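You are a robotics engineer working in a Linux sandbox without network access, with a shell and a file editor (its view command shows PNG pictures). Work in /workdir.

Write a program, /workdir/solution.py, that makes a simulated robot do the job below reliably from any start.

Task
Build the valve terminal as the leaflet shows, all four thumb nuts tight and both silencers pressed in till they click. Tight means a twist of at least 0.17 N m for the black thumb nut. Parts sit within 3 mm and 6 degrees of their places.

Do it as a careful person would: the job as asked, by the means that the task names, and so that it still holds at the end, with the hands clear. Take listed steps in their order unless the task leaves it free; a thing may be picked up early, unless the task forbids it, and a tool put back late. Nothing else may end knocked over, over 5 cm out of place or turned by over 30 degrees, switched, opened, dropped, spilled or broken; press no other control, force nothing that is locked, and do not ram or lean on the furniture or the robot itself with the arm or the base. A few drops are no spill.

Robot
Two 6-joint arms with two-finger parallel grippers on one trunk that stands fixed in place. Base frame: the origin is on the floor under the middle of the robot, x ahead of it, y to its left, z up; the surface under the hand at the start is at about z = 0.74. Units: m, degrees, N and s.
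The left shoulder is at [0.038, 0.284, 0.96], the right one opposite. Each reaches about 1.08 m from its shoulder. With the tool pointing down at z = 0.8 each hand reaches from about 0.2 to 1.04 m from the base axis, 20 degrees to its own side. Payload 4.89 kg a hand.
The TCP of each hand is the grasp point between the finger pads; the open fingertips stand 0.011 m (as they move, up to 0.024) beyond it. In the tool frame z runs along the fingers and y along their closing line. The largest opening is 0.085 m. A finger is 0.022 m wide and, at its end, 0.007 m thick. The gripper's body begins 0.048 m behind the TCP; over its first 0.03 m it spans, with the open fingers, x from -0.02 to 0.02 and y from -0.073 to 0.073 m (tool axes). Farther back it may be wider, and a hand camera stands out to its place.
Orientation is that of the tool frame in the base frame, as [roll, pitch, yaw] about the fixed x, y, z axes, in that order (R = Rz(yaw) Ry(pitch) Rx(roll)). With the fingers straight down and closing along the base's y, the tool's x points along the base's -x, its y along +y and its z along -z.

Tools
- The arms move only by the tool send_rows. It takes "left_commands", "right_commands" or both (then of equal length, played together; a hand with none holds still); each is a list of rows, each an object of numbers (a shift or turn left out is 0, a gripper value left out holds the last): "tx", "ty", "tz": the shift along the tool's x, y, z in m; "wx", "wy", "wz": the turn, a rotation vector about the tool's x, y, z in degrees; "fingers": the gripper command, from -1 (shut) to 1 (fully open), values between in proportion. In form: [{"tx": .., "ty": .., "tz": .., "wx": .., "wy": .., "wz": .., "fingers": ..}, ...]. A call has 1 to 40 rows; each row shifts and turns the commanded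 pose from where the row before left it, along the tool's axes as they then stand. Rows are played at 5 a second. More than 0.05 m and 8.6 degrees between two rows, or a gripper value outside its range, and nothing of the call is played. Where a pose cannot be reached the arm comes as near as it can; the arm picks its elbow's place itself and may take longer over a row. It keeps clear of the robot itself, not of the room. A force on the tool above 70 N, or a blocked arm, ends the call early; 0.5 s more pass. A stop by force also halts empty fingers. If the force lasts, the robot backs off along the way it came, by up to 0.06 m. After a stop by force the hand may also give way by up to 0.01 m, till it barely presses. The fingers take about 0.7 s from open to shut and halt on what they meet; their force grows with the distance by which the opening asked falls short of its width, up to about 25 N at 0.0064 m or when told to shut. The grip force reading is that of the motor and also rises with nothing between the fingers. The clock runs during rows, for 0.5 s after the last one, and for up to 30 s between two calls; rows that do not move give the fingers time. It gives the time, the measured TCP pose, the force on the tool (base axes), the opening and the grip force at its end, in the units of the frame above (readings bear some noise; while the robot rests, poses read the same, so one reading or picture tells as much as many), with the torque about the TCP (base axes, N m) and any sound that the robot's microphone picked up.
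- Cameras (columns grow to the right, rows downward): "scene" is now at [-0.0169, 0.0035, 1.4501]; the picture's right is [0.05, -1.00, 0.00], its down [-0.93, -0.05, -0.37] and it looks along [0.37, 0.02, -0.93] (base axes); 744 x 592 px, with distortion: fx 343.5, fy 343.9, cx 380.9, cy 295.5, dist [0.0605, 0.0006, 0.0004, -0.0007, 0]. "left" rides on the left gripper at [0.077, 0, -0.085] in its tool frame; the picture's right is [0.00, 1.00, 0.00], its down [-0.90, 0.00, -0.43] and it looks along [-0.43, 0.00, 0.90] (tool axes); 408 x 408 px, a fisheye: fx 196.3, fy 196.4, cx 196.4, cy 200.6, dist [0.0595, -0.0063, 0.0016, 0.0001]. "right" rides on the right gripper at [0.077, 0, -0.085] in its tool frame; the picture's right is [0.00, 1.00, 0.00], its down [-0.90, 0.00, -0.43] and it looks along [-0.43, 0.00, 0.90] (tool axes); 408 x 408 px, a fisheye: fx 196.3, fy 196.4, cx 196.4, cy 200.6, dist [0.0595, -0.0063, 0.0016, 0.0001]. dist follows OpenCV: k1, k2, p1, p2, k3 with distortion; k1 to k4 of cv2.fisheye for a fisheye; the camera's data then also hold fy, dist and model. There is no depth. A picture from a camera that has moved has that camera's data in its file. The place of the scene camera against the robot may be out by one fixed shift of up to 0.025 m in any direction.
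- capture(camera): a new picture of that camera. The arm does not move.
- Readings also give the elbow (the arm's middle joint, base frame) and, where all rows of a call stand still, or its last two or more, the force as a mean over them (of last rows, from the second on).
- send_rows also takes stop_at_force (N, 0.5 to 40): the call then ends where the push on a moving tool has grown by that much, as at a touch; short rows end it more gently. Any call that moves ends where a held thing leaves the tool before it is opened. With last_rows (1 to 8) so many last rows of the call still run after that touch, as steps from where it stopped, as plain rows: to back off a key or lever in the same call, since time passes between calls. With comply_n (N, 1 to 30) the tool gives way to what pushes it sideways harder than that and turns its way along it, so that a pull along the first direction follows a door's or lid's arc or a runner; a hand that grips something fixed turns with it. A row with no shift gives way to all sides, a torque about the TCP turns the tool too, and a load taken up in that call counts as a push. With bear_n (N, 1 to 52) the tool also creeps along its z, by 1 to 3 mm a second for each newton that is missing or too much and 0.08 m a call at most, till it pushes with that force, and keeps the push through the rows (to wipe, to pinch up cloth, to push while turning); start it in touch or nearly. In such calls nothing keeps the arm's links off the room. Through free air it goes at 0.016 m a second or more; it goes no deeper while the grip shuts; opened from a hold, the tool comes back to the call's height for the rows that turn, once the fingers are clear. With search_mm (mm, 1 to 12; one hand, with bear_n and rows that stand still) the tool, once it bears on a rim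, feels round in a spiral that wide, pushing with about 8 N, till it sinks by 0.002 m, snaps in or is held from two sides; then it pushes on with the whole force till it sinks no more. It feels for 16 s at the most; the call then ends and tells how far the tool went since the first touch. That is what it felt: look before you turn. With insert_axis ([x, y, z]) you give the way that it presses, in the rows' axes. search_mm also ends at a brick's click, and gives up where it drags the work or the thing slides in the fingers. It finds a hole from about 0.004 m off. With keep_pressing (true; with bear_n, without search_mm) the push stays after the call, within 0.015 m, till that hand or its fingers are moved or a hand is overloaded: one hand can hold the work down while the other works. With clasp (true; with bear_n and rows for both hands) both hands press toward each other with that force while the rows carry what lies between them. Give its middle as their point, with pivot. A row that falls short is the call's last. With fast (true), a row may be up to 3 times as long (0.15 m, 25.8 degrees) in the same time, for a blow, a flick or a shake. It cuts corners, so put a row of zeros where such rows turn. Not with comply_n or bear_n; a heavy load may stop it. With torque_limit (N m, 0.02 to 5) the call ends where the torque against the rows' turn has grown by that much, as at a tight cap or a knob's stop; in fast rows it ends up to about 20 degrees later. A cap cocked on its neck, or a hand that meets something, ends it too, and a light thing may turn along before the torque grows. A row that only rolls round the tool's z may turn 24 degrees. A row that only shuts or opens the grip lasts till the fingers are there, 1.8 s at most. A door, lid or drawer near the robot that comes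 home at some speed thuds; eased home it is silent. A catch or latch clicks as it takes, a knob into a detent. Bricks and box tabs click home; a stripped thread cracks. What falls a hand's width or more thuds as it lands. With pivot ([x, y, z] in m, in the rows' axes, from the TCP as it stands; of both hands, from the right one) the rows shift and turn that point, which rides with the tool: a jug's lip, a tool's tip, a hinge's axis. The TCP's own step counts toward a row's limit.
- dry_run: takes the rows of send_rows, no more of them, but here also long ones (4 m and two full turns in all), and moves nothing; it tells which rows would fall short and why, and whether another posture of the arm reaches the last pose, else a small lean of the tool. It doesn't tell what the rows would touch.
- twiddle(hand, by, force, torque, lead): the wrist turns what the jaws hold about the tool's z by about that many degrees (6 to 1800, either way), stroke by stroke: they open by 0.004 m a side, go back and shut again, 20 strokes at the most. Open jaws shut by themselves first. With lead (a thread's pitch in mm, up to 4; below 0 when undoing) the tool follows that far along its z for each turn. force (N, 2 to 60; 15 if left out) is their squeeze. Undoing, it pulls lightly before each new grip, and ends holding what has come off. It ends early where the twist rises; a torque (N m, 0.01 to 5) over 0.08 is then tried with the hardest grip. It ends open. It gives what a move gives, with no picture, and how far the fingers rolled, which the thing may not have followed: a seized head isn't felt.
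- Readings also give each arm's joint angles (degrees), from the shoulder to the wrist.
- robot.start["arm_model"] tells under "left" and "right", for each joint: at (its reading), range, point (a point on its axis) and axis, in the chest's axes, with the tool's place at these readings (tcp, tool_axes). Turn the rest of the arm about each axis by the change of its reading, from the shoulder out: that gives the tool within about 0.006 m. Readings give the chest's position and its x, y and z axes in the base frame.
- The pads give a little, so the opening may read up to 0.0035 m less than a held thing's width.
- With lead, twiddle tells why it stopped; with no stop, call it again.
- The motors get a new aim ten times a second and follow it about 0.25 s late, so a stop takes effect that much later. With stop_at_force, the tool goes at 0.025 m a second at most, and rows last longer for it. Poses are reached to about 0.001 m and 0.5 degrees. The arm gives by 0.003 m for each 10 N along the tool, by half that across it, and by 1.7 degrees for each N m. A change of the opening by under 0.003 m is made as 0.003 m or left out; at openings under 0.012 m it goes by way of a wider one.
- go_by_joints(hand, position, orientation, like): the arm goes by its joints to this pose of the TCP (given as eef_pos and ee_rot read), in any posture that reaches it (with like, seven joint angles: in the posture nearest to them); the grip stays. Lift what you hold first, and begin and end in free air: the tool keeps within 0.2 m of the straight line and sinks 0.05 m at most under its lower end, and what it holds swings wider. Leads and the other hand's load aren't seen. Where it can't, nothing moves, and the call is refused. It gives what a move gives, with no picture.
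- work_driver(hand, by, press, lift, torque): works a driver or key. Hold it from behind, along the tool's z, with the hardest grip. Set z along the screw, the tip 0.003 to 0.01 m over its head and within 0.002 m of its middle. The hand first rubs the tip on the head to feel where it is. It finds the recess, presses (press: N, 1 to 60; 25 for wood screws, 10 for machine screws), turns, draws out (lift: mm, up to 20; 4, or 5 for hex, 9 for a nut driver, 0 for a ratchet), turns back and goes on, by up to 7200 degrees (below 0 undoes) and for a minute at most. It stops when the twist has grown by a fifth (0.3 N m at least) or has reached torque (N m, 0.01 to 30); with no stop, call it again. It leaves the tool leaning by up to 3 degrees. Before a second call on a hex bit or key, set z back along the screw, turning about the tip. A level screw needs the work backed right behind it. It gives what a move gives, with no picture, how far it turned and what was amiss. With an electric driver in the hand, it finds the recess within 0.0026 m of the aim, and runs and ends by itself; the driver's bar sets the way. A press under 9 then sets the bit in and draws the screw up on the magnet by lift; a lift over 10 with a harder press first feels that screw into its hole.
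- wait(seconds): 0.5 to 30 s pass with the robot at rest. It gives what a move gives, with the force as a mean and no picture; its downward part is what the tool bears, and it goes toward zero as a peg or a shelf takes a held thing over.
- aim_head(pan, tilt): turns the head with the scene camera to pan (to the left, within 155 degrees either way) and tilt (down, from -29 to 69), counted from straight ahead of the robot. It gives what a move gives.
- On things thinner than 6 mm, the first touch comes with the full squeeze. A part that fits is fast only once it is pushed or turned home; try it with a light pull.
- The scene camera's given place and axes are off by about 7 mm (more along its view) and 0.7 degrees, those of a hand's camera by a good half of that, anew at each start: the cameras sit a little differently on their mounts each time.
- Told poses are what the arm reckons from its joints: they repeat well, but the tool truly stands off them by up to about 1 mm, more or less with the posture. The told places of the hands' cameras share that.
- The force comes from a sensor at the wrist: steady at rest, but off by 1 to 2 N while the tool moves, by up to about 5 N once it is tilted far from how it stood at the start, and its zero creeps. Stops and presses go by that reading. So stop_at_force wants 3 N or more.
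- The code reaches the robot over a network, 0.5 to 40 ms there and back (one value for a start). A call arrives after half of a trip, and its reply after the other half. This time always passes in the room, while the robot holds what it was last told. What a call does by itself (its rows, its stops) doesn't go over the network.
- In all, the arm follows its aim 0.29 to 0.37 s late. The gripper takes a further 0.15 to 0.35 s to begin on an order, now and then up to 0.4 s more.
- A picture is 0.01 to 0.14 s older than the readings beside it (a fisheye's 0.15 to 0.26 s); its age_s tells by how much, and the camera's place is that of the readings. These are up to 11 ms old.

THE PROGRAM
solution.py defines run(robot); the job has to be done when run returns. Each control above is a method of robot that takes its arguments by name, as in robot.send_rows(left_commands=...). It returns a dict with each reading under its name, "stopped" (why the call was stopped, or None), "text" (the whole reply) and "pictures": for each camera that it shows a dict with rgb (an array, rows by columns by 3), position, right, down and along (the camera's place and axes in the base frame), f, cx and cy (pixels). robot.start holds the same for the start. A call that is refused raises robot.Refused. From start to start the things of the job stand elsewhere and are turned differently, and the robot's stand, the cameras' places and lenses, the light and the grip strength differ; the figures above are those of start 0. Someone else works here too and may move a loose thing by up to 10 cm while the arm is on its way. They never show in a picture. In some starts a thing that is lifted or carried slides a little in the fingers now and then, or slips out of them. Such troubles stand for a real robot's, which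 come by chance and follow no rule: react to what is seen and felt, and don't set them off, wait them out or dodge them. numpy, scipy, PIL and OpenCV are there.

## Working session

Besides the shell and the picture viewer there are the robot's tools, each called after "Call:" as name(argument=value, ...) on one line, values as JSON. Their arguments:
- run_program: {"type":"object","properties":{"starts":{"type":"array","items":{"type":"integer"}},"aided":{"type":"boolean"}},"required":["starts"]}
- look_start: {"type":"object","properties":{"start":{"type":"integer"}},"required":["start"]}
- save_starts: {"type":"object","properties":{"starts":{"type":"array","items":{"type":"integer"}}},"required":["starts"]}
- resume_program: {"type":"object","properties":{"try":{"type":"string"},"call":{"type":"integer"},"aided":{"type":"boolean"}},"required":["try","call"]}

Start 0 reads:
t: 0.0
left_eef_pos: [0.5203, 0.2088, 1.0776]
left_ee_rot: [180.0, 0.0, -180.0]
left_force: [0.0, 0.0, 0.0]
left_torque: [0.0, 0.0, 0.0]
left_width: 0.0851
left_grasp_force: 0.0
left_joint angles: [9.3, 0.3, 0.0, 99.3, 99.6, 90.0, 9.3]
left_elbow: [0.0609, 0.4132, 1.3848]
right_eef_pos: [0.527, -0.1917, 1.1117]
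right_ee_rot: [-180.0, 0.0, 180.0]
right_force: [0.0, 0.0, 0.0]
right_torque: [0.0, 0.0, 0.0]
right_width: 0.0851
right_grasp_force: 0.1
right_joint angles: [11.1, 1.6, 0.0, 93.0, 94.5, 90.0, 11.1]
right_elbow: [0.0701, -0.4112, 1.3851]
chest position: [-0.0001, 0.0001, 0.96]
chest axes: [[1.0, 0.0, 0.0], [0.0, 1.0, 0.0], [0.0, 0.0, 1.0]]
head pan, tilt: [2.9, 68.0]
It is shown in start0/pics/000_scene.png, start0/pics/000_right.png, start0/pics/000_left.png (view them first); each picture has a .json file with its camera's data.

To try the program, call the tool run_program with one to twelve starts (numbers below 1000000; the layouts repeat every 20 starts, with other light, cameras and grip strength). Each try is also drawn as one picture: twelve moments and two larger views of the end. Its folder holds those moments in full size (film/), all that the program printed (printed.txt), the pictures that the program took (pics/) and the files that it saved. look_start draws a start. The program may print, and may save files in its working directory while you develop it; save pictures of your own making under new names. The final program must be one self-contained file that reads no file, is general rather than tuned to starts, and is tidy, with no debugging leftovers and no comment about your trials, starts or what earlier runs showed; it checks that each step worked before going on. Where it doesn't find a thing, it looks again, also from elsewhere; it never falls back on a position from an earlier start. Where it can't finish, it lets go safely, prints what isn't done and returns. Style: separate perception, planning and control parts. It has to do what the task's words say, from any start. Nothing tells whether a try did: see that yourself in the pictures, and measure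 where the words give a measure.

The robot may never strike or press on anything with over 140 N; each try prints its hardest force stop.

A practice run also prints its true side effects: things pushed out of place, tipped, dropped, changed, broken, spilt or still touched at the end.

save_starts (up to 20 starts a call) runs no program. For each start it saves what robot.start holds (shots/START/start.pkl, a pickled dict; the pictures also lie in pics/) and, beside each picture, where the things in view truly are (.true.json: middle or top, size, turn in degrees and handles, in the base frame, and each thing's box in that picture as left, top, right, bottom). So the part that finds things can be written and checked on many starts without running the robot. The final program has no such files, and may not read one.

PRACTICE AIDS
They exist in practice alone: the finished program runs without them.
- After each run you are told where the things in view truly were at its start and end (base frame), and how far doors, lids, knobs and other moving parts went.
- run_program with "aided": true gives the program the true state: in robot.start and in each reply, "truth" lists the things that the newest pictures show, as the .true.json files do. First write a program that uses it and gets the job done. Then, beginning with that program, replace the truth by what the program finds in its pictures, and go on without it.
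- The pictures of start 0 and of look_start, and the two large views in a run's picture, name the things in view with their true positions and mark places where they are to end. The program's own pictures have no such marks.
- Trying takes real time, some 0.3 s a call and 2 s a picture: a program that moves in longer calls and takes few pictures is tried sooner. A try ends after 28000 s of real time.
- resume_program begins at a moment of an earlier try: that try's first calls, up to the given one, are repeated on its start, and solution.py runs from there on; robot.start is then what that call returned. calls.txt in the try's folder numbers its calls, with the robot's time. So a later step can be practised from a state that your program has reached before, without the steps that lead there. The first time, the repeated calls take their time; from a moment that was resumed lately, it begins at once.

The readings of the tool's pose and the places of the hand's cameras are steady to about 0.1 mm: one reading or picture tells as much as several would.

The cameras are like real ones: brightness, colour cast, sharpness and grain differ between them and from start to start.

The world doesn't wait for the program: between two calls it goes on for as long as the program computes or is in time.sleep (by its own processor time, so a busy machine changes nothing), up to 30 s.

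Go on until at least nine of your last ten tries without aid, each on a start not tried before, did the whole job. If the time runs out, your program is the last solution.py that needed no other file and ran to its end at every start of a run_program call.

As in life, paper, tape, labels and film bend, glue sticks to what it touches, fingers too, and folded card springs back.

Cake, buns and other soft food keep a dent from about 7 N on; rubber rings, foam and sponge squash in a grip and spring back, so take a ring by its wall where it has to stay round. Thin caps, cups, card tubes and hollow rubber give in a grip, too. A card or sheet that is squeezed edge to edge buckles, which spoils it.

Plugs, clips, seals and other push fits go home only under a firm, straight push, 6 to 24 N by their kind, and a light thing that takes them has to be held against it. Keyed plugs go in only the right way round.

```bash
cd /workdir; ls -laR . | head -50; cat start0/pics/*.json; nproc; free -g; python3 -c "import cv2, numpy, scipy; print(cv2.__version__, numpy.__version__, scipy.__version__)"; python3 --version
```

```text
.:
total 16
drwxr-xr-x  4 agent agent 4096 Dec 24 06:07 .
drwxr-xr-x 22 root  root  4096 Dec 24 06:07 ..
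drwxr-xr-x  2 agent agent 4096 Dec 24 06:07 pics
drwxr-xr-x  3 agent agent 4096 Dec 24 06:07 start0

./pics:
total 8
drwxr-xr-x 2 agent agent 4096 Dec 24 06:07 .
drwxr-xr-x 4 agent agent 4096 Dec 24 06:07 ..

./start0:
total 12
drwxr-xr-x 3 agent agent 4096 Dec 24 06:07 .
drwxr-xr-x 4 agent agent 4096 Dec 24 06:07 ..
drwxr-xr-x 2 agent agent 4096 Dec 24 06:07 pics

./start0/pics:
total 1092
drwxr-xr-x 2 agent agent   4096 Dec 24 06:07 .
drwxr-xr-x 3 agent agent   4096 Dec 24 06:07 ..
-rw-r--r-- 1 agent agent    269 Jan  1  1970 000_left.json
-rw-r--r-- 1 agent agent 234117 Jan  1  1970 000_left.png
-rw-r--r-- 1 agent agent    271 Jan  1  1970 000_right.json
-rw-r--r-- 1 agent agent 222537 Jan  1  1970 000_right.png
-rw-r--r-- 1 agent agent    277 Jan  1  1970 000_scene.json
-rw-r--r-- 1 agent agent 631917 Jan  1  1970 000_scene.png
{"position": [0.4422, 0.2086, 1.1618], "right": [-0.0002, 1.0, 0.0006], "down": [0.9022, -0.0, 0.4312], "along": [0.4312, 0.0007, -0.9022], "f": 196.3, "cx": 196.4, "cy": 200.6, "fy": 196.4, "dist": [0.0595, -0.0063, 0.0016, 0.0001], "model": "fisheye", "age_s": 0.217}{"position": [0.4499, -0.1912, 1.196], "right": [0.0001, 1.0, 0.0002], "down": [0.9024, -0.0002, 0.4309], "along": [0.4309, 0.0002, -0.9024], "f": 196.3, "cx": 196.4, "cy": 200.6, "fy": 196.4, "dist": [0.0595, -0.0063, 0.0016, 0.0001], "model": "fisheye", "age_s": 0.249}{"position": [-0.0169, 0.0035, 1.4501], "right": [0.0511, -0.9987, 0.0], "down": [-0.9263, -0.0474, -0.3738], "along": [0.3733, 0.0191, -0.9275], "f": 343.5, "cx": 380.9, "cy": 295.5, "fy": 343.9, "dist": [0.0605, 0.0006, 0.0004, -0.0007, 0], "model": "radial", "age_s": 0.023}2
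               total        used        free      shared  buff/cache   available
Mem:               3           0           3           0           0           3
Swap:              0           0           0
4.12.0 2.3.5 1.16.1
Python 3.13.15
```

View /workdir/start0/pics/000_scene.png

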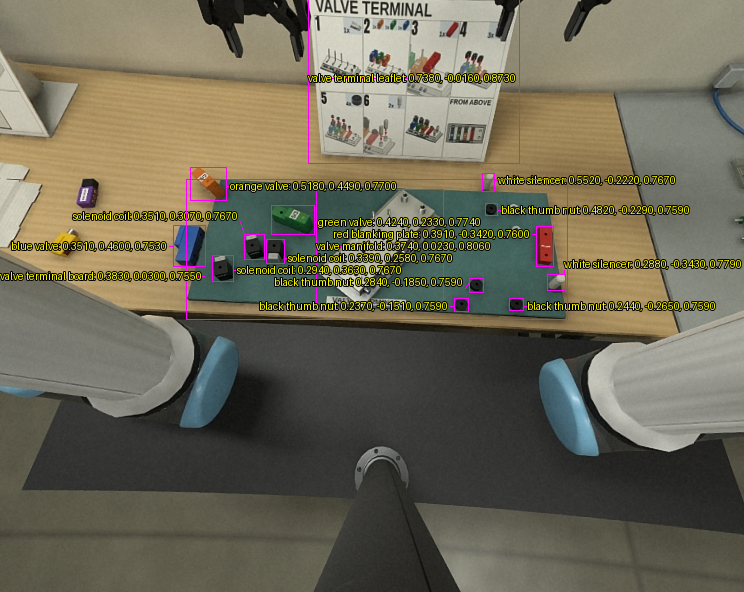

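View /workdir/start0/pics/000_right.png

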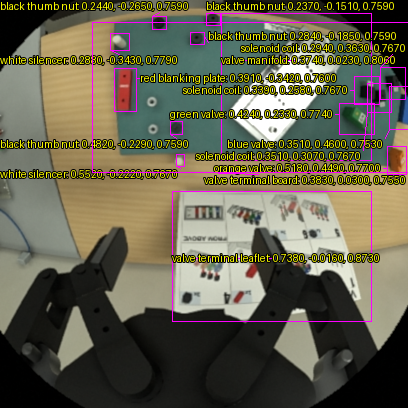

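View /workdir/start0/pics/000_left.png

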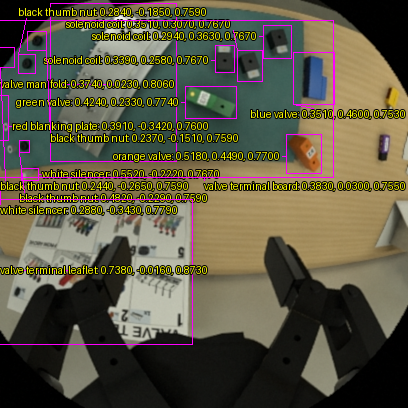

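Call:
save_starts(starts=[0,1,2,3,4,5,6,7,8,9,10,11,12,13,14,15,16,17,18,19])

```text
shots/0: start.pkl, pics/000_scene.true.json, pics/000_right.true.json, pics/000_left.true.json
shots/1: start.pkl, pics/000_scene.true.json, pics/000_right.true.json, pics/000_left.true.json
shots/2: start.pkl, pics/000_scene.true.json, pics/000_right.true.json, pics/000_left.true.json
shots/3: start.pkl, pics/000_scene.true.json, pics/000_right.true.json, pics/000_left.true.json
shots/4: start.pkl, pics/000_scene.true.json, pics/000_right.true.json, pics/000_left.true.json
shots/5: start.pkl, pics/000_scene.true.json, pics/000_right.true.json, pics/000_left.true.json
shots/6: start.pkl, pics/000_scene.true.json, pics/000_right.true.json, pics/000_left.true.json
shots/7: start.pkl, pics/000_scene.true.json, pics/000_right.true.json, pics/000_left.true.json
shots/8: start.pkl, pics/000_scene.true.json, pics/000_right.true.json, pics/000_left.true.json
shots/9: start.pkl, pics/000_scene.true.json, pics/000_right.true.json, pics/000_left.true.json
shots/10: start.pkl, pics/000_scene.true.json, pics/000_right.true.json, pics/000_left.true.json
shots/11: start.pkl, pics/000_scene.true.json, pics/000_right.true.json, pics/000_left.true.json
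shots/12: start.pkl, pics/000_scene.true.json, pics/000_right.true.json, pics/000_left.true.json
shots/13: start.pkl, pics/000_scene.true.json, pics/000_right.true.json, pics/000_left.true.json
shots/14: start.pkl, pics/000_scene.true.json, pics/000_right.true.json, pics/000_left.true.json
shots/15: start.pkl, pics/000_scene.true.json, pics/000_right.true.json, pics/000_left.true.json
shots/16: start.pkl, pics/000_scene.true.json, pics/000_right.true.json, pics/000_left.true.json
shots/17: start.pkl, pics/000_scene.true.json, pics/000_right.true.json, pics/000_left.true.json
shots/18: start.pkl, pics/000_scene.true.json, pics/000_right.true.json, pics/000_left.true.json
shots/19: start.pkl, pics/000_scene.true.json, pics/000_right.true.json, pics/000_left.true.json
```

```bash
cd /workdir; ls -R shots/0; cat shots/0/pics/000_scene.true.json; echo; python3 -c "
import pickle
d=pickle.load(open('shots/0/start.pkl','rb'))
for k,v in d.items():
    if k=='pictures':
        for c,p in v.items():
            print(c,{a:(b if a!='rgb' else b.shape) for a,b in p.items()})
    else: print(k,v)
"
```

```text
shots/0:
pics
start.pkl

shots/0/pics:
000_left.json
000_left.png
000_left.true.json
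000_right.json
000_right.png
000_right.true.json
000_scene.json
000_scene.png
000_scene.true.json
{"time_s": 0.0, "things": [{"name": "valve manifold", "centre": [0.374, 0.023, 0.806], "size": [0.29, 0.132, 0.109], "yaw": -37.0, "tilt": 0, "foot_top_z": [0.752, 0.861], "box": [316, 189, 443, 309]}, {"name": "blue valve", "centre": [0.351, 0.46, 0.753], "size": [0.026, 0.09, 0.044], "yaw": 27.0, "tilt": 90, "foot_top_z": [0.74, 0.766], "box": [173, 225, 205, 266]}, {"name": "solenoid coil", "centre": [0.294, 0.363, 0.767], "size": [0.028, 0.046, 0.03], "yaw": -72.0, "tilt": 0, "foot_top_z": [0.752, 0.782], "box": [212, 255, 233, 281]}, {"name": "green valve", "centre": [0.424, 0.233, 0.774], "size": [0.026, 0.09, 0.044], "yaw": -21.0, "tilt": 0, "foot_top_z": [0.752, 0.796], "box": [271, 205, 314, 234]}, {"name": "solenoid coil", "centre": [0.351, 0.307, 0.767], "size": [0.028, 0.046, 0.03], "yaw": -71.0, "tilt": 0, "foot_top_z": [0.752, 0.782], "box": [244, 234, 264, 259]}, {"name": "orange valve", "centre": [0.518, 0.449, 0.77], "size": [0.026, 0.09, 0.044], "yaw": -41.0, "tilt": 12, "foot_top_z": [0.74, 0.801], "box": [190, 167, 226, 200]}, {"name": "solenoid coil", "centre": [0.339, 0.258, 0.767], "size": [0.028, 0.046, 0.03], "yaw": 92.0, "tilt": 0, "foot_top_z": [0.752, 0.782], "box": [266, 239, 284, 263]}, {"name": "red blanking plate", "centre": [0.391, -0.342, 0.76], "size": [0.026, 0.09, 0.016], "yaw": -95.0, "tilt": 0, "foot_top_z": [0.752, 0.768], "box": [536, 226, 553, 266]}, {"name": "black thumb nut", "centre": [0.284, -0.185, 0.759], "size": [0.025, 0.025, 0.015], "yaw": -81.0, "tilt": 0, "foot_top_z": [0.752, 0.767], "box": [469, 278, 483, 292]}, {"name": "black thumb nut", "centre": [0.237, -0.151, 0.759], "size": [0.025, 0.025, 0.015], "yaw": -178.0, "tilt":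 0, "foot_top_z": [0.752, 0.767], "box": [454, 298, 468, 311]}, {"name": "black thumb nut", "centre": [0.244, -0.265, 0.759], "size": [0.025, 0.025, 0.015], "yaw": 146.0, "tilt": 0, "foot_top_z": [0.752, 0.767], "box": [509, 298, 523, 310]}, {"name": "black thumb nut", "centre": [0.482, -0.229, 0.759], "size": [0.025, 0.025, 0.015], "yaw": -90.0, "tilt": 0, "foot_top_z": [0.752, 0.767], "box": [485, 203, 497, 215]}, {"name": "white silencer", "centre": [0.552, -0.222, 0.767], "size": [0.018, 0.018, 0.055], "yaw": 72.0, "tilt": 0, "foot_top_z": [0.74, 0.795], "box": [482, 173, 494, 191]}, {"name": "white silencer", "centre": [0.288, -0.343, 0.779], "size": [0.018, 0.018, 0.055], "yaw": -33.0, "tilt": 0, "foot_top_z": [0.752, 0.807], "box": [547, 274, 565, 290]}, {"name": "valve terminal leaflet", "centre": [0.738, -0.016, 0.873], "size": [0.42, 0.193, 0.265], "yaw": -90.0, "tilt": 0, "foot_top_z": [0.74, 1.005], "box": [308, -6, 519, 163]}, {"name": "valve terminal board", "centre": [0.383, 0.03, 0.755], "size": [0.8, 0.32, 0.03], "yaw": -90.0, "tilt": 0, "foot_top_z": [0.74, 0.77], "box": [186, 179, 567, 319]}]}
stopped None
text t: 0.0
left_eef_pos: [0.5203, 0.2088, 1.0776]
left_ee_rot: [180.0, 0.0, -180.0]
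left_force: [0.0, 0.0, 0.0]
left_torque: [0.0, 0.0, 0.0]
left_width: 0.0851
left_grasp_force: 0.0
left_joint angles: [9.3, 0.3, 0.0, 99.3, 99.6, 90.0, 9.3]
left_elbow: [0.0609, 0.4132, 1.3848]
right_eef_pos: [0.527, -0.1917, 1.1117]
right_ee_rot: [-180.0, 0.0, 180.0]
right_force: [0.0, 0.0, 0.0]
right_torque: [0.0, 0.0, 0.0]
right_width: 0.0851
right_grasp_force: 0.1
right_joint angles: [11.1, 1.6, 0.0, 93.0, 94.5, 90.0, 11.1]
right_elbow: [0.0701, -0.4112, 1.3851]
chest position: [-0.0001, 0.0001, 0.96]
chest axes: [[1.0, 0.0, 0.0], [0.0, 1.0, 0.0], [0.0, 0.0, 1.0]]
head pan, tilt: [2.9, 68.0]
t 0.0
left_eef_pos [0.5203, 0.2088, 1.0776]
left_ee_rot [180.0, 0.0, -180.0]
left_force [0.0, 0.0, 0.0]
left_torque [0.0, 0.0, 0.0]
left_width 0.0851
left_grasp_force 0.0
left_joint angles [9.3, 0.3, 0.0, 99.3, 99.6, 90.0, 9.3]
left_elbow [0.0609, 0.4132, 1.3848]
right_eef_pos [0.527, -0.1917, 1.1117]
right_ee_rot [-180.0, 0.0, 180.0]
right_force [0.0, 0.0, 0.0]
right_torque [0.0, 0.0, 0.0]
right_width 0.0851
right_grasp_force 0.1
right_joint angles [11.1, 1.6, 0.0, 93.0, 94.5, 90.0, 11.1]
right_elbow [0.0701, -0.4112, 1.3851]
chest position [-0.0001, 0.0001, 0.96]
chest axes [[1.0, 0.0, 0.0], [0.0, 1.0, 0.0], [0.0, 0.0, 1.0]]
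head pan, tilt [2.9, 68.0]
scene {'position': array([-0.0169,  0.0035,  1.4501]), 'right': array([ 0.0511, -0.9987,  0.    ]), 'down': array([-0.9263, -0.0474, -0.3738]), 'along': array([ 0.3733,  0.0191, -0.9275]), 'f': 343.5, 'cx': 380.9, 'cy': 295.5, 'fy': 343.9, 'dist': array([ 0.0605,  0.0006,  0.0004, -0.0007,  0.    ]), 'model': 'radial', 'age_s': 0.023, 'rgb': (592, 744, 3)}
right {'position': array([ 0.4499, -0.1912,  1.196 ]), 'right': array([1.e-04, 1.e+00, 2.e-04]), 'down': array([ 9.024e-01, -2.000e-04,  4.309e-01]), 'along': array([ 4.309e-01,  2.000e-04, -9.024e-01]), 'f': 196.3, 'cx': 196.4, 'cy': 200.6, 'fy': 196.4, 'dist': array([ 0.0595, -0.0063,  0.0016,  0.0001]), 'model': 'fisheye', 'age_s': 0.249, 'rgb': (408, 408, 3)}
left {'position': array([0.4422, 0.2086, 1.1618]), 'right': array([-2.e-04,  1.e+00,  6.e-04]), 'down': array([ 0.9022, -0.    ,  0.4312]), 'along': array([ 4.312e-01,  7.000e-04, -9.022e-01]), 'f': 196.3, 'cx': 196.4, 'cy': 200.6, 'fy': 196.4, 'dist': array([ 0.0595, -0.0063,  0.0016,  0.0001]), 'model': 'fisheye', 'age_s': 0.217, 'rgb': (408, 408, 3)}
arm_model {'left': {'at': [9.3, 0.27, 0.0, 99.35, 99.61, 89.99, 9.3], 'range': [[-170.0, 170.0], [-95.0, 112.0], [0.0, 0.0], [2.0, 164.0], [-66.0, 273.0], [-170.0, 170.0], [-175.0, 175.0]], 'point': [[0.06, 0.42, 0.0], [0.0377, 0.2838, 0.0], [0.0377, 0.2838, 0.0], [0.0608, 0.4128, 0.425], [0.4422, 0.3503, 0.3595], [0.4217, 0.225, 0.3595], [0.5204, 0.2088, 0.2595]], 'axis': [[0.0, 0.0, -1.0], [0.1616, 0.9869, 0.0], [0.0, 0.0, 0.0], [0.1616, 0.9869, 0.0], [-0.1616, -0.9869, 0.0], [0.9869, -0.1616, 0.0], [0.0, 0.0001, 1.0]], 'slides': [False, False, False, False, False, False, False], 'tcp': [0.5204, 0.2088, 0.1175], 'tool_axes': [[-1.0, 0.0, 0.0], [0.0, 1.0, -0.0001], [0.0, -0.0001, -1.0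]]}, 'right': {'at': [11.13, 1.55, 0.0, 92.99, 94.53, 90.03, 11.14], 'range': [[-170.0, 170.0], [-95.0, 112.0], [0.0, 0.0], [2.0, 164.0], [-66.0, 273.0], [-170.0, 170.0], [-175.0, 175.0]], 'point': [[0.06, -0.42, 0.0], [0.0334, -0.2846, 0.0], [0.0334, -0.2846, 0.0], [0.0699, -0.4109, 0.4248], [0.4534, -0.3355, 0.3938], [0.4288, -0.2109, 0.3938], [0.5269, -0.1916, 0.2937]], 'axis': [[0.0, 0.0, 1.0], [-0.1931, 0.9812, 0.0], [0.0, 0.0, 0.0], [-0.1931, 0.9812, 0.0], [0.1931, -0.9812, 0.0], [-0.9812, -0.1931, 0.0003], [-0.0002, -0.0005, -1.0]], 'slides': [False, False, False, False, False, False, False], 'tcp': [0.5269, -0.1917, 0.1517], 'tool_axes': [[-1.0, 0.0001, 0.0002], [0.0001, 1.0, -0.0005], [-0.0002, -0.0005, -1.0]]}}
```

```bash
cd /workdir; mkdir -p tmp; python3 -c "
import pickle, numpy as np, cv2
from PIL import Image
ims=[]
for s in range(20):
    d=pickle.load(open(f'shots/{s}/start.pkl','rb'))
    ims.append(d['pictures']['scene']['rgb'])
    print(s, d['head pan, tilt'], d['pictures']['scene']['position'], d['pictures']['scene']['rgb'].shape, d['pictures']['scene']['f'], d['pictures']['left']['rgb'].shape, d['pictures']['left']['f'],d['left_eef_pos'], d['right_eef_pos'], d['chest position'])
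Image.fromarray(cv2.resize(ims[0][0:340,150:620],None,fx=3,fy=3,interpolation=cv2.INTER_CUBIC)).save('tmp/s0.png')
"
python3 -c "
import json
for s in range(20):
    t=json.load(open(f'/workdir/shots/{s}/pics/000_scene.true.json'))
    print('---',s)
    for x in t['things']: print('  ',x['name'],x['centre'],x['size'],x['yaw'],x['tilt'],x['foot_top_z'], {k:v for k,v in x.items() if k not in ('name','centre','size','yaw','tilt','foot_top_z','box')} or '')
" > tmp/truth_all.txt; head -75 tmp/truth_all.txt
```

```text
0 [2.9, 68.0] [-0.0169  0.0035  1.4501] (592, 744, 3) 343.5 (408, 408, 3) 196.3 [0.5203, 0.2088, 1.0776] [0.527, -0.1917, 1.1117] [-0.0001, 0.0001, 0.96]
1 [5.8, 53.4] [0.007  0.0095 1.471 ] (592, 744, 3) 287.8 (408, 408, 3) 196.3 [0.558, 0.2616, 1.0325] [0.655, -0.2882, 1.0429] [-0.0001, 0.0, 0.9603]
2 [-13.7, 61.8] [-0.008  -0.019   1.4583] (592, 744, 3) 269.8 (408, 408, 3) 196.3 [0.5985, 0.2478, 1.0272] [0.5989, -0.3179, 1.0113] [-0.0002, 0.0002, 0.9601]
3 [4.7, 46.8] [0.0162 0.0085 1.4824] (592, 744, 3) 375.3 (408, 408, 3) 196.3 [0.5507, 0.2768, 1.1062] [0.5352, -0.1668, 1.0479] [0.0, 0.0001, 0.9601]
4 [6.5, 53.0] [0.0075 0.0105 1.4716] (592, 744, 3) 280.0 (408, 408, 3) 196.3 [0.6074, 0.3117, 1.0101] [0.6452, -0.3423, 1.0702] [0.0002, -0.0, 0.9601]
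5 [0.3, 60.9] [-4.4000e-03  4.0000e-04  1.4595e+00] (592, 744, 3) 341.0 (408, 408, 3) 196.3 [0.5443, 0.3207, 1.0362] [0.6143, -0.2236, 1.0511] [-0.0001, 0.0001, 0.96]
6 [0.8, 58.6] [-6.0000e-04  1.1000e-03  1.4629e+00] (592, 744, 3) 271.0 (408, 408, 3) 196.3 [0.5766, 0.2634, 1.0931] [0.5421, -0.143, 1.0684] [0.0, 0.0001, 0.9599]
7 [-6.5, 57.4] [ 8.0000e-04 -9.9000e-03  1.4646e+00] (592, 744, 3) 341.2 (408, 408, 3) 196.3 [0.5874, 0.1796, 1.073] [0.5094, -0.3496, 1.041] [-0.0001, 0.0001, 0.96]
8 [3.9, 53.7] [0.0068 0.0063 1.4706] (592, 744, 3) 267.9 (408, 408, 3) 196.3 [0.6075, 0.2102, 1.0825] [0.5358, -0.1657, 1.1117] [-0.0, -0.0, 0.96]
9 [8.1, 57.9] [-3.0000e-04  1.2200e-02  1.4639e+00] (592, 744, 3) 277.6 (408, 408, 3) 196.3 [0.6239, 0.2905, 1.0935] [0.5359, -0.1633, 1.0152] [0.0001, 0.0001, 0.9598]
10 [-6.9, 38.2] [ 0.0255 -0.0134  1.4985] (592, 744, 3) 358.0 (408, 408, 3) 196.3 [0.5503, 0.2456, 1.0715] [0.5306, -0.1798, 1.0806] [0.0001, -0.0001, 0.96]
11 [3.6, 50.2] [0.0119 0.0061 1.4764] (592, 744, 3) 308.0 (408, 408, 3) 196.3 [0.5094, 0.235, 1.0755] [0.6898, -0.2964, 1.0406] [-0.0001, 0.0001, 0.9599]
12 [-8.6, 66.0] [-0.0139 -0.0109  1.4526] (592, 744, 3) 271.6 (408, 408, 3) 196.3 [0.5204, 0.2913, 1.0498] [0.5111, -0.2298, 1.0992] [-0.0001, 0.0001, 0.9601]
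13 [3.5, 46.4] [0.0168 0.0063 1.483 ] (592, 744, 3) 334.8 (408, 408, 3) 196.3 [0.622, 0.2052, 1.0958] [0.6683, -0.3497, 1.0987] [0.0, 0.0, 0.9599]
14 [1.5, 56.4] [0.003  0.0023 1.4663] (592, 744, 3) 332.0 (408, 408, 3) 196.3 [0.6412, 0.1547, 1.0032] [0.5445, -0.3508, 1.089] [0.0002, 0.0, 0.9601]
15 [5.3, 58.6] [-9.0000e-04  7.9000e-03  1.4629e+00] (592, 744, 3) 268.5 (408, 408, 3) 196.3 [0.661, 0.46, 1.0752] [0.5199, -0.2093, 1.0179] [-0.0, -0.0001, 0.9602]
16 [7.7, 48.8] [0.013  0.0134 1.4788] (592, 744, 3) 352.5 (408, 408, 3) 196.3 [0.5062, 0.2415, 1.0926] [0.6801, -0.2054, 1.0326] [0.0, -0.0001, 0.9601]
17 [-4.4, 53.0] [ 0.0077 -0.0072  1.4716] (592, 744, 3) 332.7 (408, 408, 3) 196.3 [0.5429, 0.1379, 1.0491] [0.5174, -0.2159, 1.0822] [-0.0001, -0.0, 0.9601]
18 [3.8, 57.8] [6.0000e-04 5.8000e-03 1.4641e+00] (592, 744, 3) 312.3 (408, 408, 3) 196.3 [0.515, 0.2225, 1.0763] [0.5146, -0.2228, 1.1061] [0.0001, 0.0001, 0.96]
19 [2.8, 46.0] [0.0175 0.005  1.4839] (592, 744, 3) 278.9 (408, 408, 3) 196.3 [0.5191, 0.2121, 1.0492] [0.6041, -0.2829, 1.0645] [0.0, -0.0, 0.96]
--- 0
   valve manifold [0.374, 0.023, 0.806] [0.29, 0.132, 0.109] -37.0 0 [0.752, 0.861] 
   blue valve [0.351, 0.46, 0.753] [0.026, 0.09, 0.044] 27.0 90 [0.74, 0.766] 
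   solenoid coil [0.294, 0.363, 0.767] [0.028, 0.046, 0.03] -72.0 0 [0.752, 0.782] 
   green valve [0.424, 0.233, 0.774] [0.026, 0.09, 0.044] -21.0 0 [0.752, 0.796] 
   solenoid coil [0.351, 0.307, 0.767] [0.028, 0.046, 0.03] -71.0 0 [0.752, 0.782] 
   orange valve [0.518, 0.449, 0.77] [0.026, 0.09, 0.044] -41.0 12 [0.74, 0.801] 
   solenoid coil [0.339, 0.258, 0.767] [0.028, 0.046, 0.03] 92.0 0 [0.752, 0.782] 
   red blanking plate [0.391, -0.342, 0.76] [0.026, 0.09, 0.016] -95.0 0 [0.752, 0.768] 
   black thumb nut [0.284, -0.185, 0.759] [0.025, 0.025, 0.015] -81.0 0 [0.752, 0.767] 
   black thumb nut [0.237, -0.151, 0.759] [0.025, 0.025, 0.015] -178.0 0 [0.752, 0.767] 
   black thumb nut [0.244, -0.265, 0.759] [0.025, 0.025, 0.015] 146.0 0 [0.752, 0.767] 
   black thumb nut [0.482, -0.229, 0.759] [0.025, 0.025, 0.015] -90.0 0 [0.752, 0.767] 
   white silencer [0.552, -0.222, 0.767] [0.018, 0.018, 0.055] 72.0 0 [0.74, 0.795] 
   white silencer [0.288, -0.343, 0.779] [0.018, 0.018, 0.055] -33.0 0 [0.752, 0.807] 
   valve terminal leaflet [0.738, -0.016, 0.873] [0.42, 0.193, 0.265] -90.0 0 [0.74, 1.005] 
   valve terminal board [0.383, 0.03, 0.755] [0.8, 0.32, 0.03] -90.0 0 [0.74, 0.77] 
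--- 1
   valve manifold [0.52, 0.049, 0.806] [0.29, 0.132, 0.109] 96.0 0 [0.752, 0.861] 
   blue valve [0.656, 0.231, 0.774] [0.026, 0.09, 0.044] 141.0 0 [0.752, 0.796] 
   solenoid coil [0.522, 0.401, 0.767] [0.028, 0.046, 0.03] -25.0 0 [0.752, 0.782] 
   green valve [0.671, -0.032, 0.774] [0.026, 0.09, 0.044] 60.0 0 [0.752, 0.796] 
   solenoid coil [0.615, 0.39, 0.767] [0.028, 0.046, 0.03] -120.0 0 [0.752, 0.782] 
   orange valve [0.63, 0.479, 0.772] [0.026, 0.09, 0.044] -10.0 13 [0.74, 0.803] 
   solenoid coil [0.396, 0.191, 0.767] [0.028, 0.046, 0.03] 28.0 0 [0.752, 0.782] 
   red blanking plate [0.664, -0.321, 0.76] [0.026, 0.09, 0.016] -12.0 0 [0.752, 0.768] 
   black thumb nut [0.559, -0.26, 0.759] [0.025, 0.025, 0.015] -105.0 0 [0.752, 0.767] 
   black thumb nut [0.396, -0.032, 0.759] [0.025, 0.025, 0.015] -149.0 0 [0.752, 0.767] 
   black thumb nut [0.59, -0.192, 0.759] [0.025, 0.025, 0.015] -157.0 0 [0.752, 0.767] 
   black thumb nut [0.438, -0.258, 0.759] [0.025, 0.025, 0.015] 144.0 0 [0.752, 0.767] 
   white silencer [0.465, -0.201, 0.779] [0.018, 0.018, 0.055] 4.0 0 [0.752, 0.807] 
   white silencer [0.687, 0.046, 0.779] [0.018, 0.018, 0.055] -78.0 0 [0.752, 0.807] 
   valve terminal leaflet [0.83, 0.185, 0.873] [0.42, 0.193, 0.265] -91.0 0 [0.74, 1.005] 
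   valve terminal board [0.542, 0.063, 0.755] [0.8, 0.32, 0.03] -88.0 0 [0.74, 0.77] 
--- 2
   valve manifold [0.437, -0.139, 0.806] [0.29, 0.132, 0.109] -89.0 0 [0.752, 0.861] 
   blue valve [0.451, 0.136, 0.774] [0.026, 0.09, 0.044] -84.0 0 [0.752, 0.796] 
   solenoid coil [0.242, -0.149, 0.767] [0.028, 0.046, 0.03] -135.0 0 [0.752, 0.782] 
   green valve [0.333, 0.192, 0.774] [0.026, 0.09, 0.044] -87.0 0 [0.752, 0.796] 
   solenoid coil [0.242, 0.152, 0.767] [0.028, 0.046, 0.03] -39.0 0 [0.752, 0.782] 
   orange valve [0.472, 0.243, 0.774] [0.026, 0.09, 0.044] -22.0 0 [0.752, 0.796] 
   solenoid coil [0.54, 0.186, 0.767] [0.028, 0.046, 0.03] -97.0 0 [0.752, 0.782] 
   red blanking plate [0.416, -0.371, 0.76] [0.026, 0.09, 0.016] -46.0 0 [0.752, 0.768] 
   black thumb nut [0.244, -0.068, 0.759] [0.025, 0.025, 0.015] -5.0 0 [0.752, 0.767] 
   black thumb nut [0.311, -0.167, 0.759] [0.025, 0.025, 0.015] 163.0 0 [0.752, 0.767] 
   black thumb nut [0.539, -0.281, 0.759] [0.025, 0.025, 0.015] 76.0 0 [0.752, 0.767] 
   black thumb nut [0.259, -0.239, 0.759] [0.025, 0.025, 0.015] 80.0 0 [0.752, 0.767] 
   white silencer [0.53, -0.157, 0.779] [0.018, 0.018, 0.055] -50.0 0 [0.752, 0.807] 
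   white silencer [0.488, -0.546, 0.767] [0.018, 0.018, 0.055] -143.0 0 [0.74, 0.795] 
   valve terminal leaflet [0.672, -0.185, 0.873] [0.42, 0.193, 0.265] -91.0 0 [0.74, 1.005] 
   valve terminal board [0.387, -0.141, 0.755] [0.8, 0.32, 0.03] -89.0 0 [0.74, 0.77] 
--- 3
   valve manifold [0.583, 0.08, 0.806] [0.29, 0.132, 0.109] -90.0 0 [0.752, 0.861] 
   blue valve [0.634, 0.297, 0.774] [0.026, 0.09, 0.044] 95.0 0 [0.752, 0.796] 
   solenoid coil [0.592, 0.347, 0.767] [0.028, 0.046, 0.03] 80.0 0 [0.752, 0.782] 
   green valve [0.409, 0.226, 0.774] [0.026, 0.09, 0.044] -141.0 0 [0.752, 0.796] 
   solenoid coil [0.487, 0.235, 0.767] [0.028, 0.046, 0.03] -177.0 0 [0.752, 0.782] 
   orange valve [0.461, 0.31, 0.774] [0.026, 0.09, 0.044] -100.0 0 [0.752, 0.796] 
   solenoid coil [0.435, 0.117, 0.767] [0.028, 0.046, 0.03] 107.0 0 [0.752, 0.782] 
   red blanking plate [0.393, -0.116, 0.76] [0.026, 0.09, 0.016] -26.0 0 [0.752, 0.768] 
   black thumb nut [0.451, -0.33, 0.752] [0.025, 0.025, 0.015] 111.0 55 [0.735, 0.769] 
   black thumb nut [0.632, -0.279, 0.759] [0.025, 0.025, 0.015] 34.0 0 [0.752, 0.767] 
   black thumb nut [0.544, -0.132, 0.759] [0.025, 0.025, 0.015] 15.0 0 [0.752, 0.767] 
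   black thumb nut [0.487, 0.019, 0.759] [0.025, 0.025, 0.015] 36.0 0 [0.752, 0.767] 
   white silencer [0.688, -0.165, 0.779] [0.018, 0.018, 0.055] -88.0 0 [0.752, 0.807] 
   white silencer [0.406, -0.015, 0.779] [0.018, 0.018, 0.055] 77.0 0 [0.752, 0.807] 
   valve terminal board [0.533, 0.08, 0.755] [0.8, 0.32, 0.03] -90.0 0 [0.74, 0.77] 
   valve terminal leaflet [0.864, 0.011, 0.873] [0.42, 0.193, 0.265] -83.0 0 [0.74, 1.005] 
--- 4
   valve manifold [0.583, 0.08, 0.806] [0.29, 0.132, 0.109] -90.0 0 [0.752, 0.861] 
   blue valve [0.473, 0.285, 0.774] [0.026, 0.09, 0.044] 71.0 0 [0.752, 0.796] 
   solenoid coil [0.482, 0.503, 0.754] [0.028, 0.046, 0.03] -38.0 90 [0.74, 0.768] 
   green valve [0.465, 0.069, 0.774] [0.026, 0.09, 0.044] 178.0 0 [0.752, 0.796] 
   solenoid coil [0.723, 0.241, 0.754] [0.028, 0.046, 0.03] -87.0 90 [0.74, 0.768] 
   orange valve [0.661, 0.465, 0.774] [0.026, 0.09, 0.044] -69.0 0 [0.752, 0.796] 
```

View /workdir/tmp/s0.png

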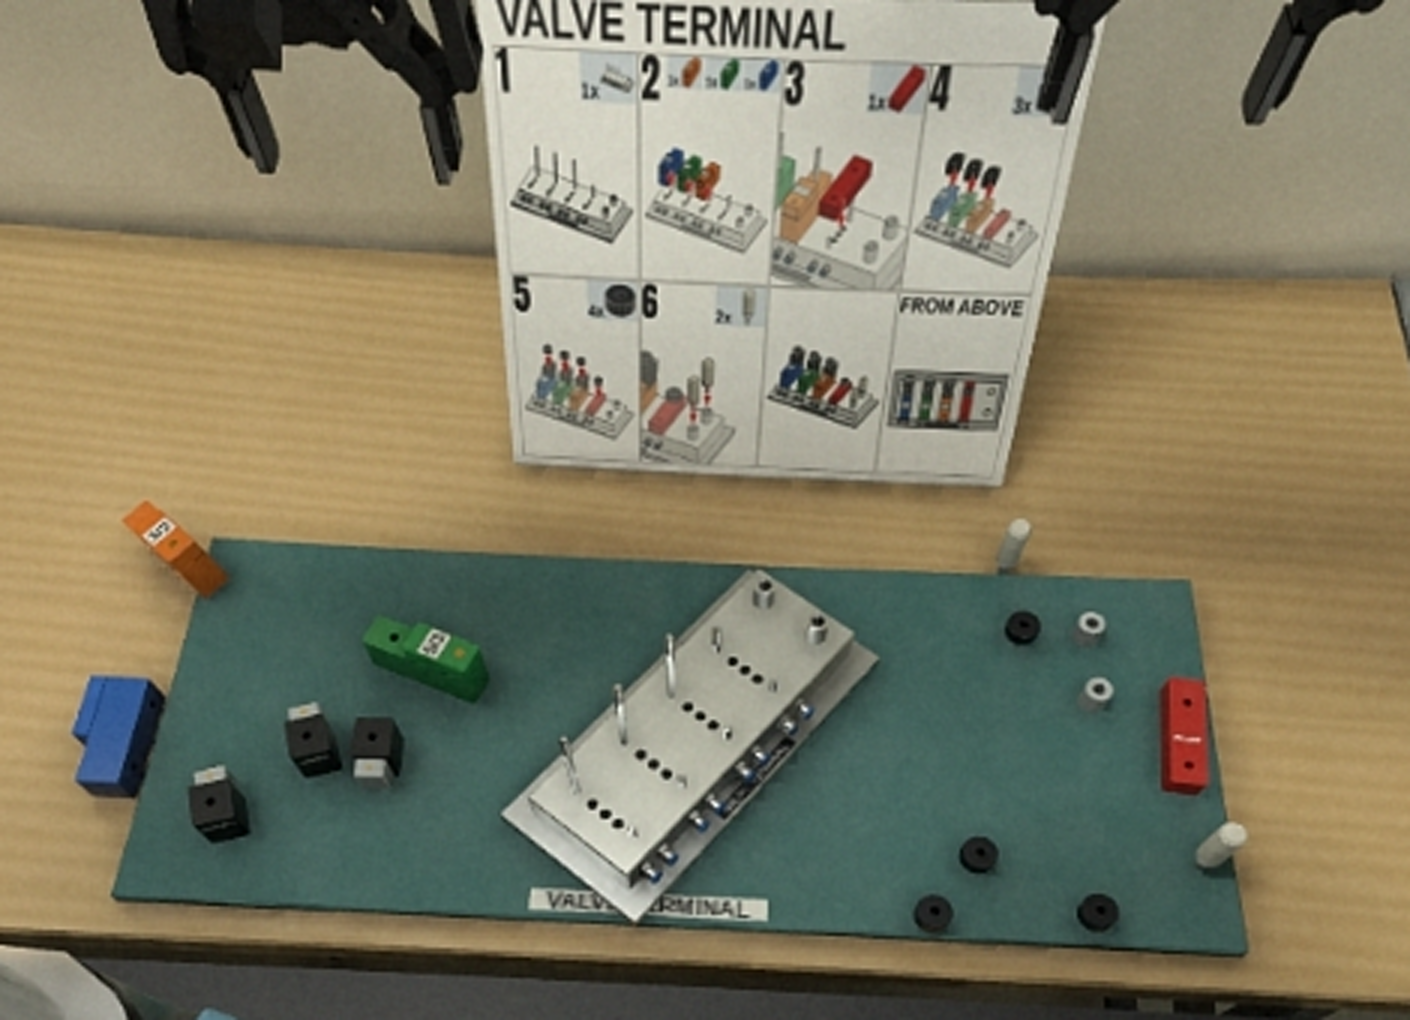

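```bash
cd /workdir; python3 -c "
import json
for s in range(20):
    t=json.load(open(f'/workdir/shots/{s}/pics/000_scene.true.json'))
    names=[x['name'] for x in t['things']]
    m=[x for x in t['things'] if x['name']=='valve manifold'][0]
    b=[x for x in t['things'] if x['name']=='valve terminal board'][0]
    l=[x for x in t['things'] if 'leaflet' in x['name']]
    print('---',s,len(names),'man',m['centre'],m['yaw'],m['size'],'board',b['centre'],b['yaw'], 'leaf',[(q['centre'],q['yaw']) for q in l])
    for x in t['things']:
        if x['tilt']>0 or abs(x['foot_top_z'][0]-0.752)>0.001 and 'board' not in x['name'] and 'leaflet' not in x['name']: print('      ',x['name'],x['centre'],x['yaw'],x['tilt'],x['foot_top_z'])
"; cat tmp/truth_all.txt | awk '{print $1,$2}' | sort | uniq -c | grep -v -- ---
```

```text
--- 0 16 man [0.374, 0.023, 0.806] -37.0 [0.29, 0.132, 0.109] board [0.383, 0.03, 0.755] -90.0 leaf [([0.738, -0.016, 0.873], -90.0)]
       blue valve [0.351, 0.46, 0.753] 27.0 90 [0.74, 0.766]
       orange valve [0.518, 0.449, 0.77] -41.0 12 [0.74, 0.801]
       white silencer [0.552, -0.222, 0.767] 72.0 0 [0.74, 0.795]
--- 1 16 man [0.52, 0.049, 0.806] 96.0 [0.29, 0.132, 0.109] board [0.542, 0.063, 0.755] -88.0 leaf [([0.83, 0.185, 0.873], -91.0)]
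       orange valve [0.63, 0.479, 0.772] -10.0 13 [0.74, 0.803]
--- 2 16 man [0.437, -0.139, 0.806] -89.0 [0.29, 0.132, 0.109] board [0.387, -0.141, 0.755] -89.0 leaf [([0.672, -0.185, 0.873], -91.0)]
       white silencer [0.488, -0.546, 0.767] -143.0 0 [0.74, 0.795]
--- 3 16 man [0.583, 0.08, 0.806] -90.0 [0.29, 0.132, 0.109] board [0.533, 0.08, 0.755] -90.0 leaf [([0.864, 0.011, 0.873], -83.0)]
       black thumb nut [0.451, -0.33, 0.752] 111.0 55 [0.735, 0.769]
--- 4 16 man [0.583, 0.08, 0.806] -90.0 [0.29, 0.132, 0.109] board [0.533, 0.08, 0.755] -90.0 leaf [([0.88, 0.18, 0.873], -93.0)]
       solenoid coil [0.482, 0.503, 0.754] -38.0 90 [0.74, 0.768]
       solenoid coil [0.723, 0.241, 0.754] -87.0 90 [0.74, 0.768]
       black thumb nut [0.703, 0.064, 0.75] -65.0 32 [0.735, 0.765]
--- 5 16 man [0.433, -0.02, 0.806] -90.0 [0.29, 0.132, 0.109] board [0.383, -0.02, 0.755] -90.0 leaf [([0.686, -0.097, 0.873], -92.0)]
       solenoid coil [0.391, 0.394, 0.763] -172.0 18 [0.74, 0.785]
       black thumb nut [0.556, -0.362, 0.75] 121.0 24 [0.736, 0.764]
--- 6 16 man [0.482, 0.031, 0.806] -89.0 [0.29, 0.132, 0.109] board [0.432, 0.031, 0.755] -89.0 leaf [([0.772, 0.012, 0.873], -86.0)]
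       blue valve [0.632, 0.339, 0.753] -158.0 90 [0.74, 0.766]
       solenoid coil [0.364, 0.451, 0.76] -33.0 23 [0.736, 0.784]
       black thumb nut [0.603, -0.1, 0.752] -63.0 55 [0.733, 0.771]
       white silencer [0.413, -0.407, 0.749] -4.0 90 [0.738, 0.759]
--- 7 16 man [0.439, -0.016, 0.806] 20.0 [0.29, 0.132, 0.109] board [0.451, -0.037, 0.755] -93.0 leaf [([0.79, -0.084, 0.873], -100.0)]
--- 8 16 man [0.512, 0.051, 0.806] 174.0 [0.29, 0.132, 0.109] board [0.483, 0.01, 0.755] -89.0 leaf [([0.817, -0.076, 0.873], -97.0)]
--- 9 16 man [0.49, -0.023, 0.805] 178.0 [0.29, 0.132, 0.109] board [0.433, 0.03, 0.755] -90.0 leaf [([0.789, -0.027, 0.873], -86.0)]
       valve manifold [0.49, -0.023, 0.805] 178.0 1 [0.75, 0.861]
       solenoid coil [0.572, 0.465, 0.754] -45.0 90 [0.74, 0.768]
       red blanking plate [0.605, -0.238, 0.758] -66.0 12 [0.74, 0.775]
       black thumb nut [0.392, -0.382, 0.75] -1.0 27 [0.737, 0.763]
--- 10 15 man [0.736, -0.053, 0.806] -89.0 [0.29, 0.132, 0.109] board [0.686, -0.054, 0.755] -89.0 leaf []
       white silencer [0.855, -0.183, 0.767] 37.0 0 [0.74, 0.795]
--- 11 15 man [0.662, 0.079, 0.806] 84.0 [0.29, 0.132, 0.109] board [0.586, 0.105, 0.755] -90.0 leaf []
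       black thumb nut [0.756, -0.254, 0.752] -90.0 90 [0.734, 0.77]
--- 12 16 man [0.429, -0.015, 0.806] -90.0 [0.29, 0.132, 0.109] board [0.379, -0.015, 0.755] -90.0 leaf [([0.728, -0.08, 0.873], -87.0)]
       green valve [0.558, 0.11, 0.77] -33.0 14 [0.74, 0.8]
       solenoid coil [0.575, 0.206, 0.754] -104.0 90 [0.74, 0.768]
       white silencer [0.584, -0.041, 0.749] 99.0 90 [0.736, 0.762]
--- 13 15 man [0.745, 0.017, 0.806] -89.0 [0.29, 0.132, 0.109] board [0.695, 0.016, 0.755] -89.0 leaf []
       solenoid coil [0.863, 0.313, 0.763] 102.0 21 [0.74, 0.786]
--- 14 16 man [0.475, -0.092, 0.806] 176.0 [0.29, 0.132, 0.109] board [0.46, -0.034, 0.755] -90.0 leaf [([0.785, -0.014, 0.873], -91.0)]
       blue valve [0.581, 0.41, 0.753] -86.0 90 [0.74, 0.766]
--- 15 16 man [0.433, 0.03, 0.806] -90.0 [0.29, 0.132, 0.109] board [0.383, 0.03, 0.755] -90.0 leaf [([0.73, 0.08, 0.873], -91.0)]
       orange valve [0.392, 0.467, 0.759] -157.0 90 [0.74, 0.778]
       solenoid coil [0.564, 0.224, 0.76] -79.0 23 [0.736, 0.783]
       black thumb nut [0.434, -0.382, 0.75] -71.0 28 [0.736, 0.764]
--- 16 15 man [0.708, 0.023, 0.806] 89.0 [0.29, 0.132, 0.109] board [0.649, 0.087, 0.755] -89.0 leaf []
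--- 17 16 man [0.595, -0.069, 0.806] -80.0 [0.29, 0.132, 0.109] board [0.493, -0.058, 0.755] -92.0 leaf [([0.821, -0.123, 0.873], -85.0)]
       green valve [0.585, 0.382, 0.753] -76.0 90 [0.74, 0.766]
--- 18 16 man [0.445, -0.017, 0.806] 105.0 [0.29, 0.132, 0.109] board [0.433, -0.02, 0.755] -90.0 leaf [([0.752, 0.007, 0.873], -93.0)]
       orange valve [0.367, 0.402, 0.77] -9.0 11 [0.74, 0.8]
       black thumb nut [0.603, -0.098, 0.752] -122.0 54 [0.734, 0.771]
       white silencer [0.625, -0.019, 0.749] -95.0 90 [0.738, 0.759]
--- 19 15 man [0.794, -0.023, 0.806] -90.0 [0.29, 0.132, 0.109] board [0.744, -0.023, 0.755] -90.0 leaf []
     80 black thumb
     20 blue valve
     20 green valve
     20 orange valve
     20 red blanking
     60 solenoid coil
     20 valve manifold
     35 valve terminal
     40 white silencer
```

```bash
cd /workdir; python3 -c "
import pickle, numpy as np, cv2
from PIL import Image
ims=[]
for s in range(20):
    d=pickle.load(open(f'shots/{s}/start.pkl','rb'))
    im=d['pictures']['scene']['rgb'].copy()
    cv2.putText(im,str(s),(10,580),0,1.5,(255,0,0),3)
    ims.append(im)
for k in range(0,20,6):
    g=ims[k:k+6]
    while len(g)<6: g.append(np.zeros_like(ims[0]))
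    Image.fromarray(np.vstack([np.hstack(g[:3]),np.hstack(g[3:])])).save(f'tmp/m{k}.png')
"
```

```text
(no output)
```

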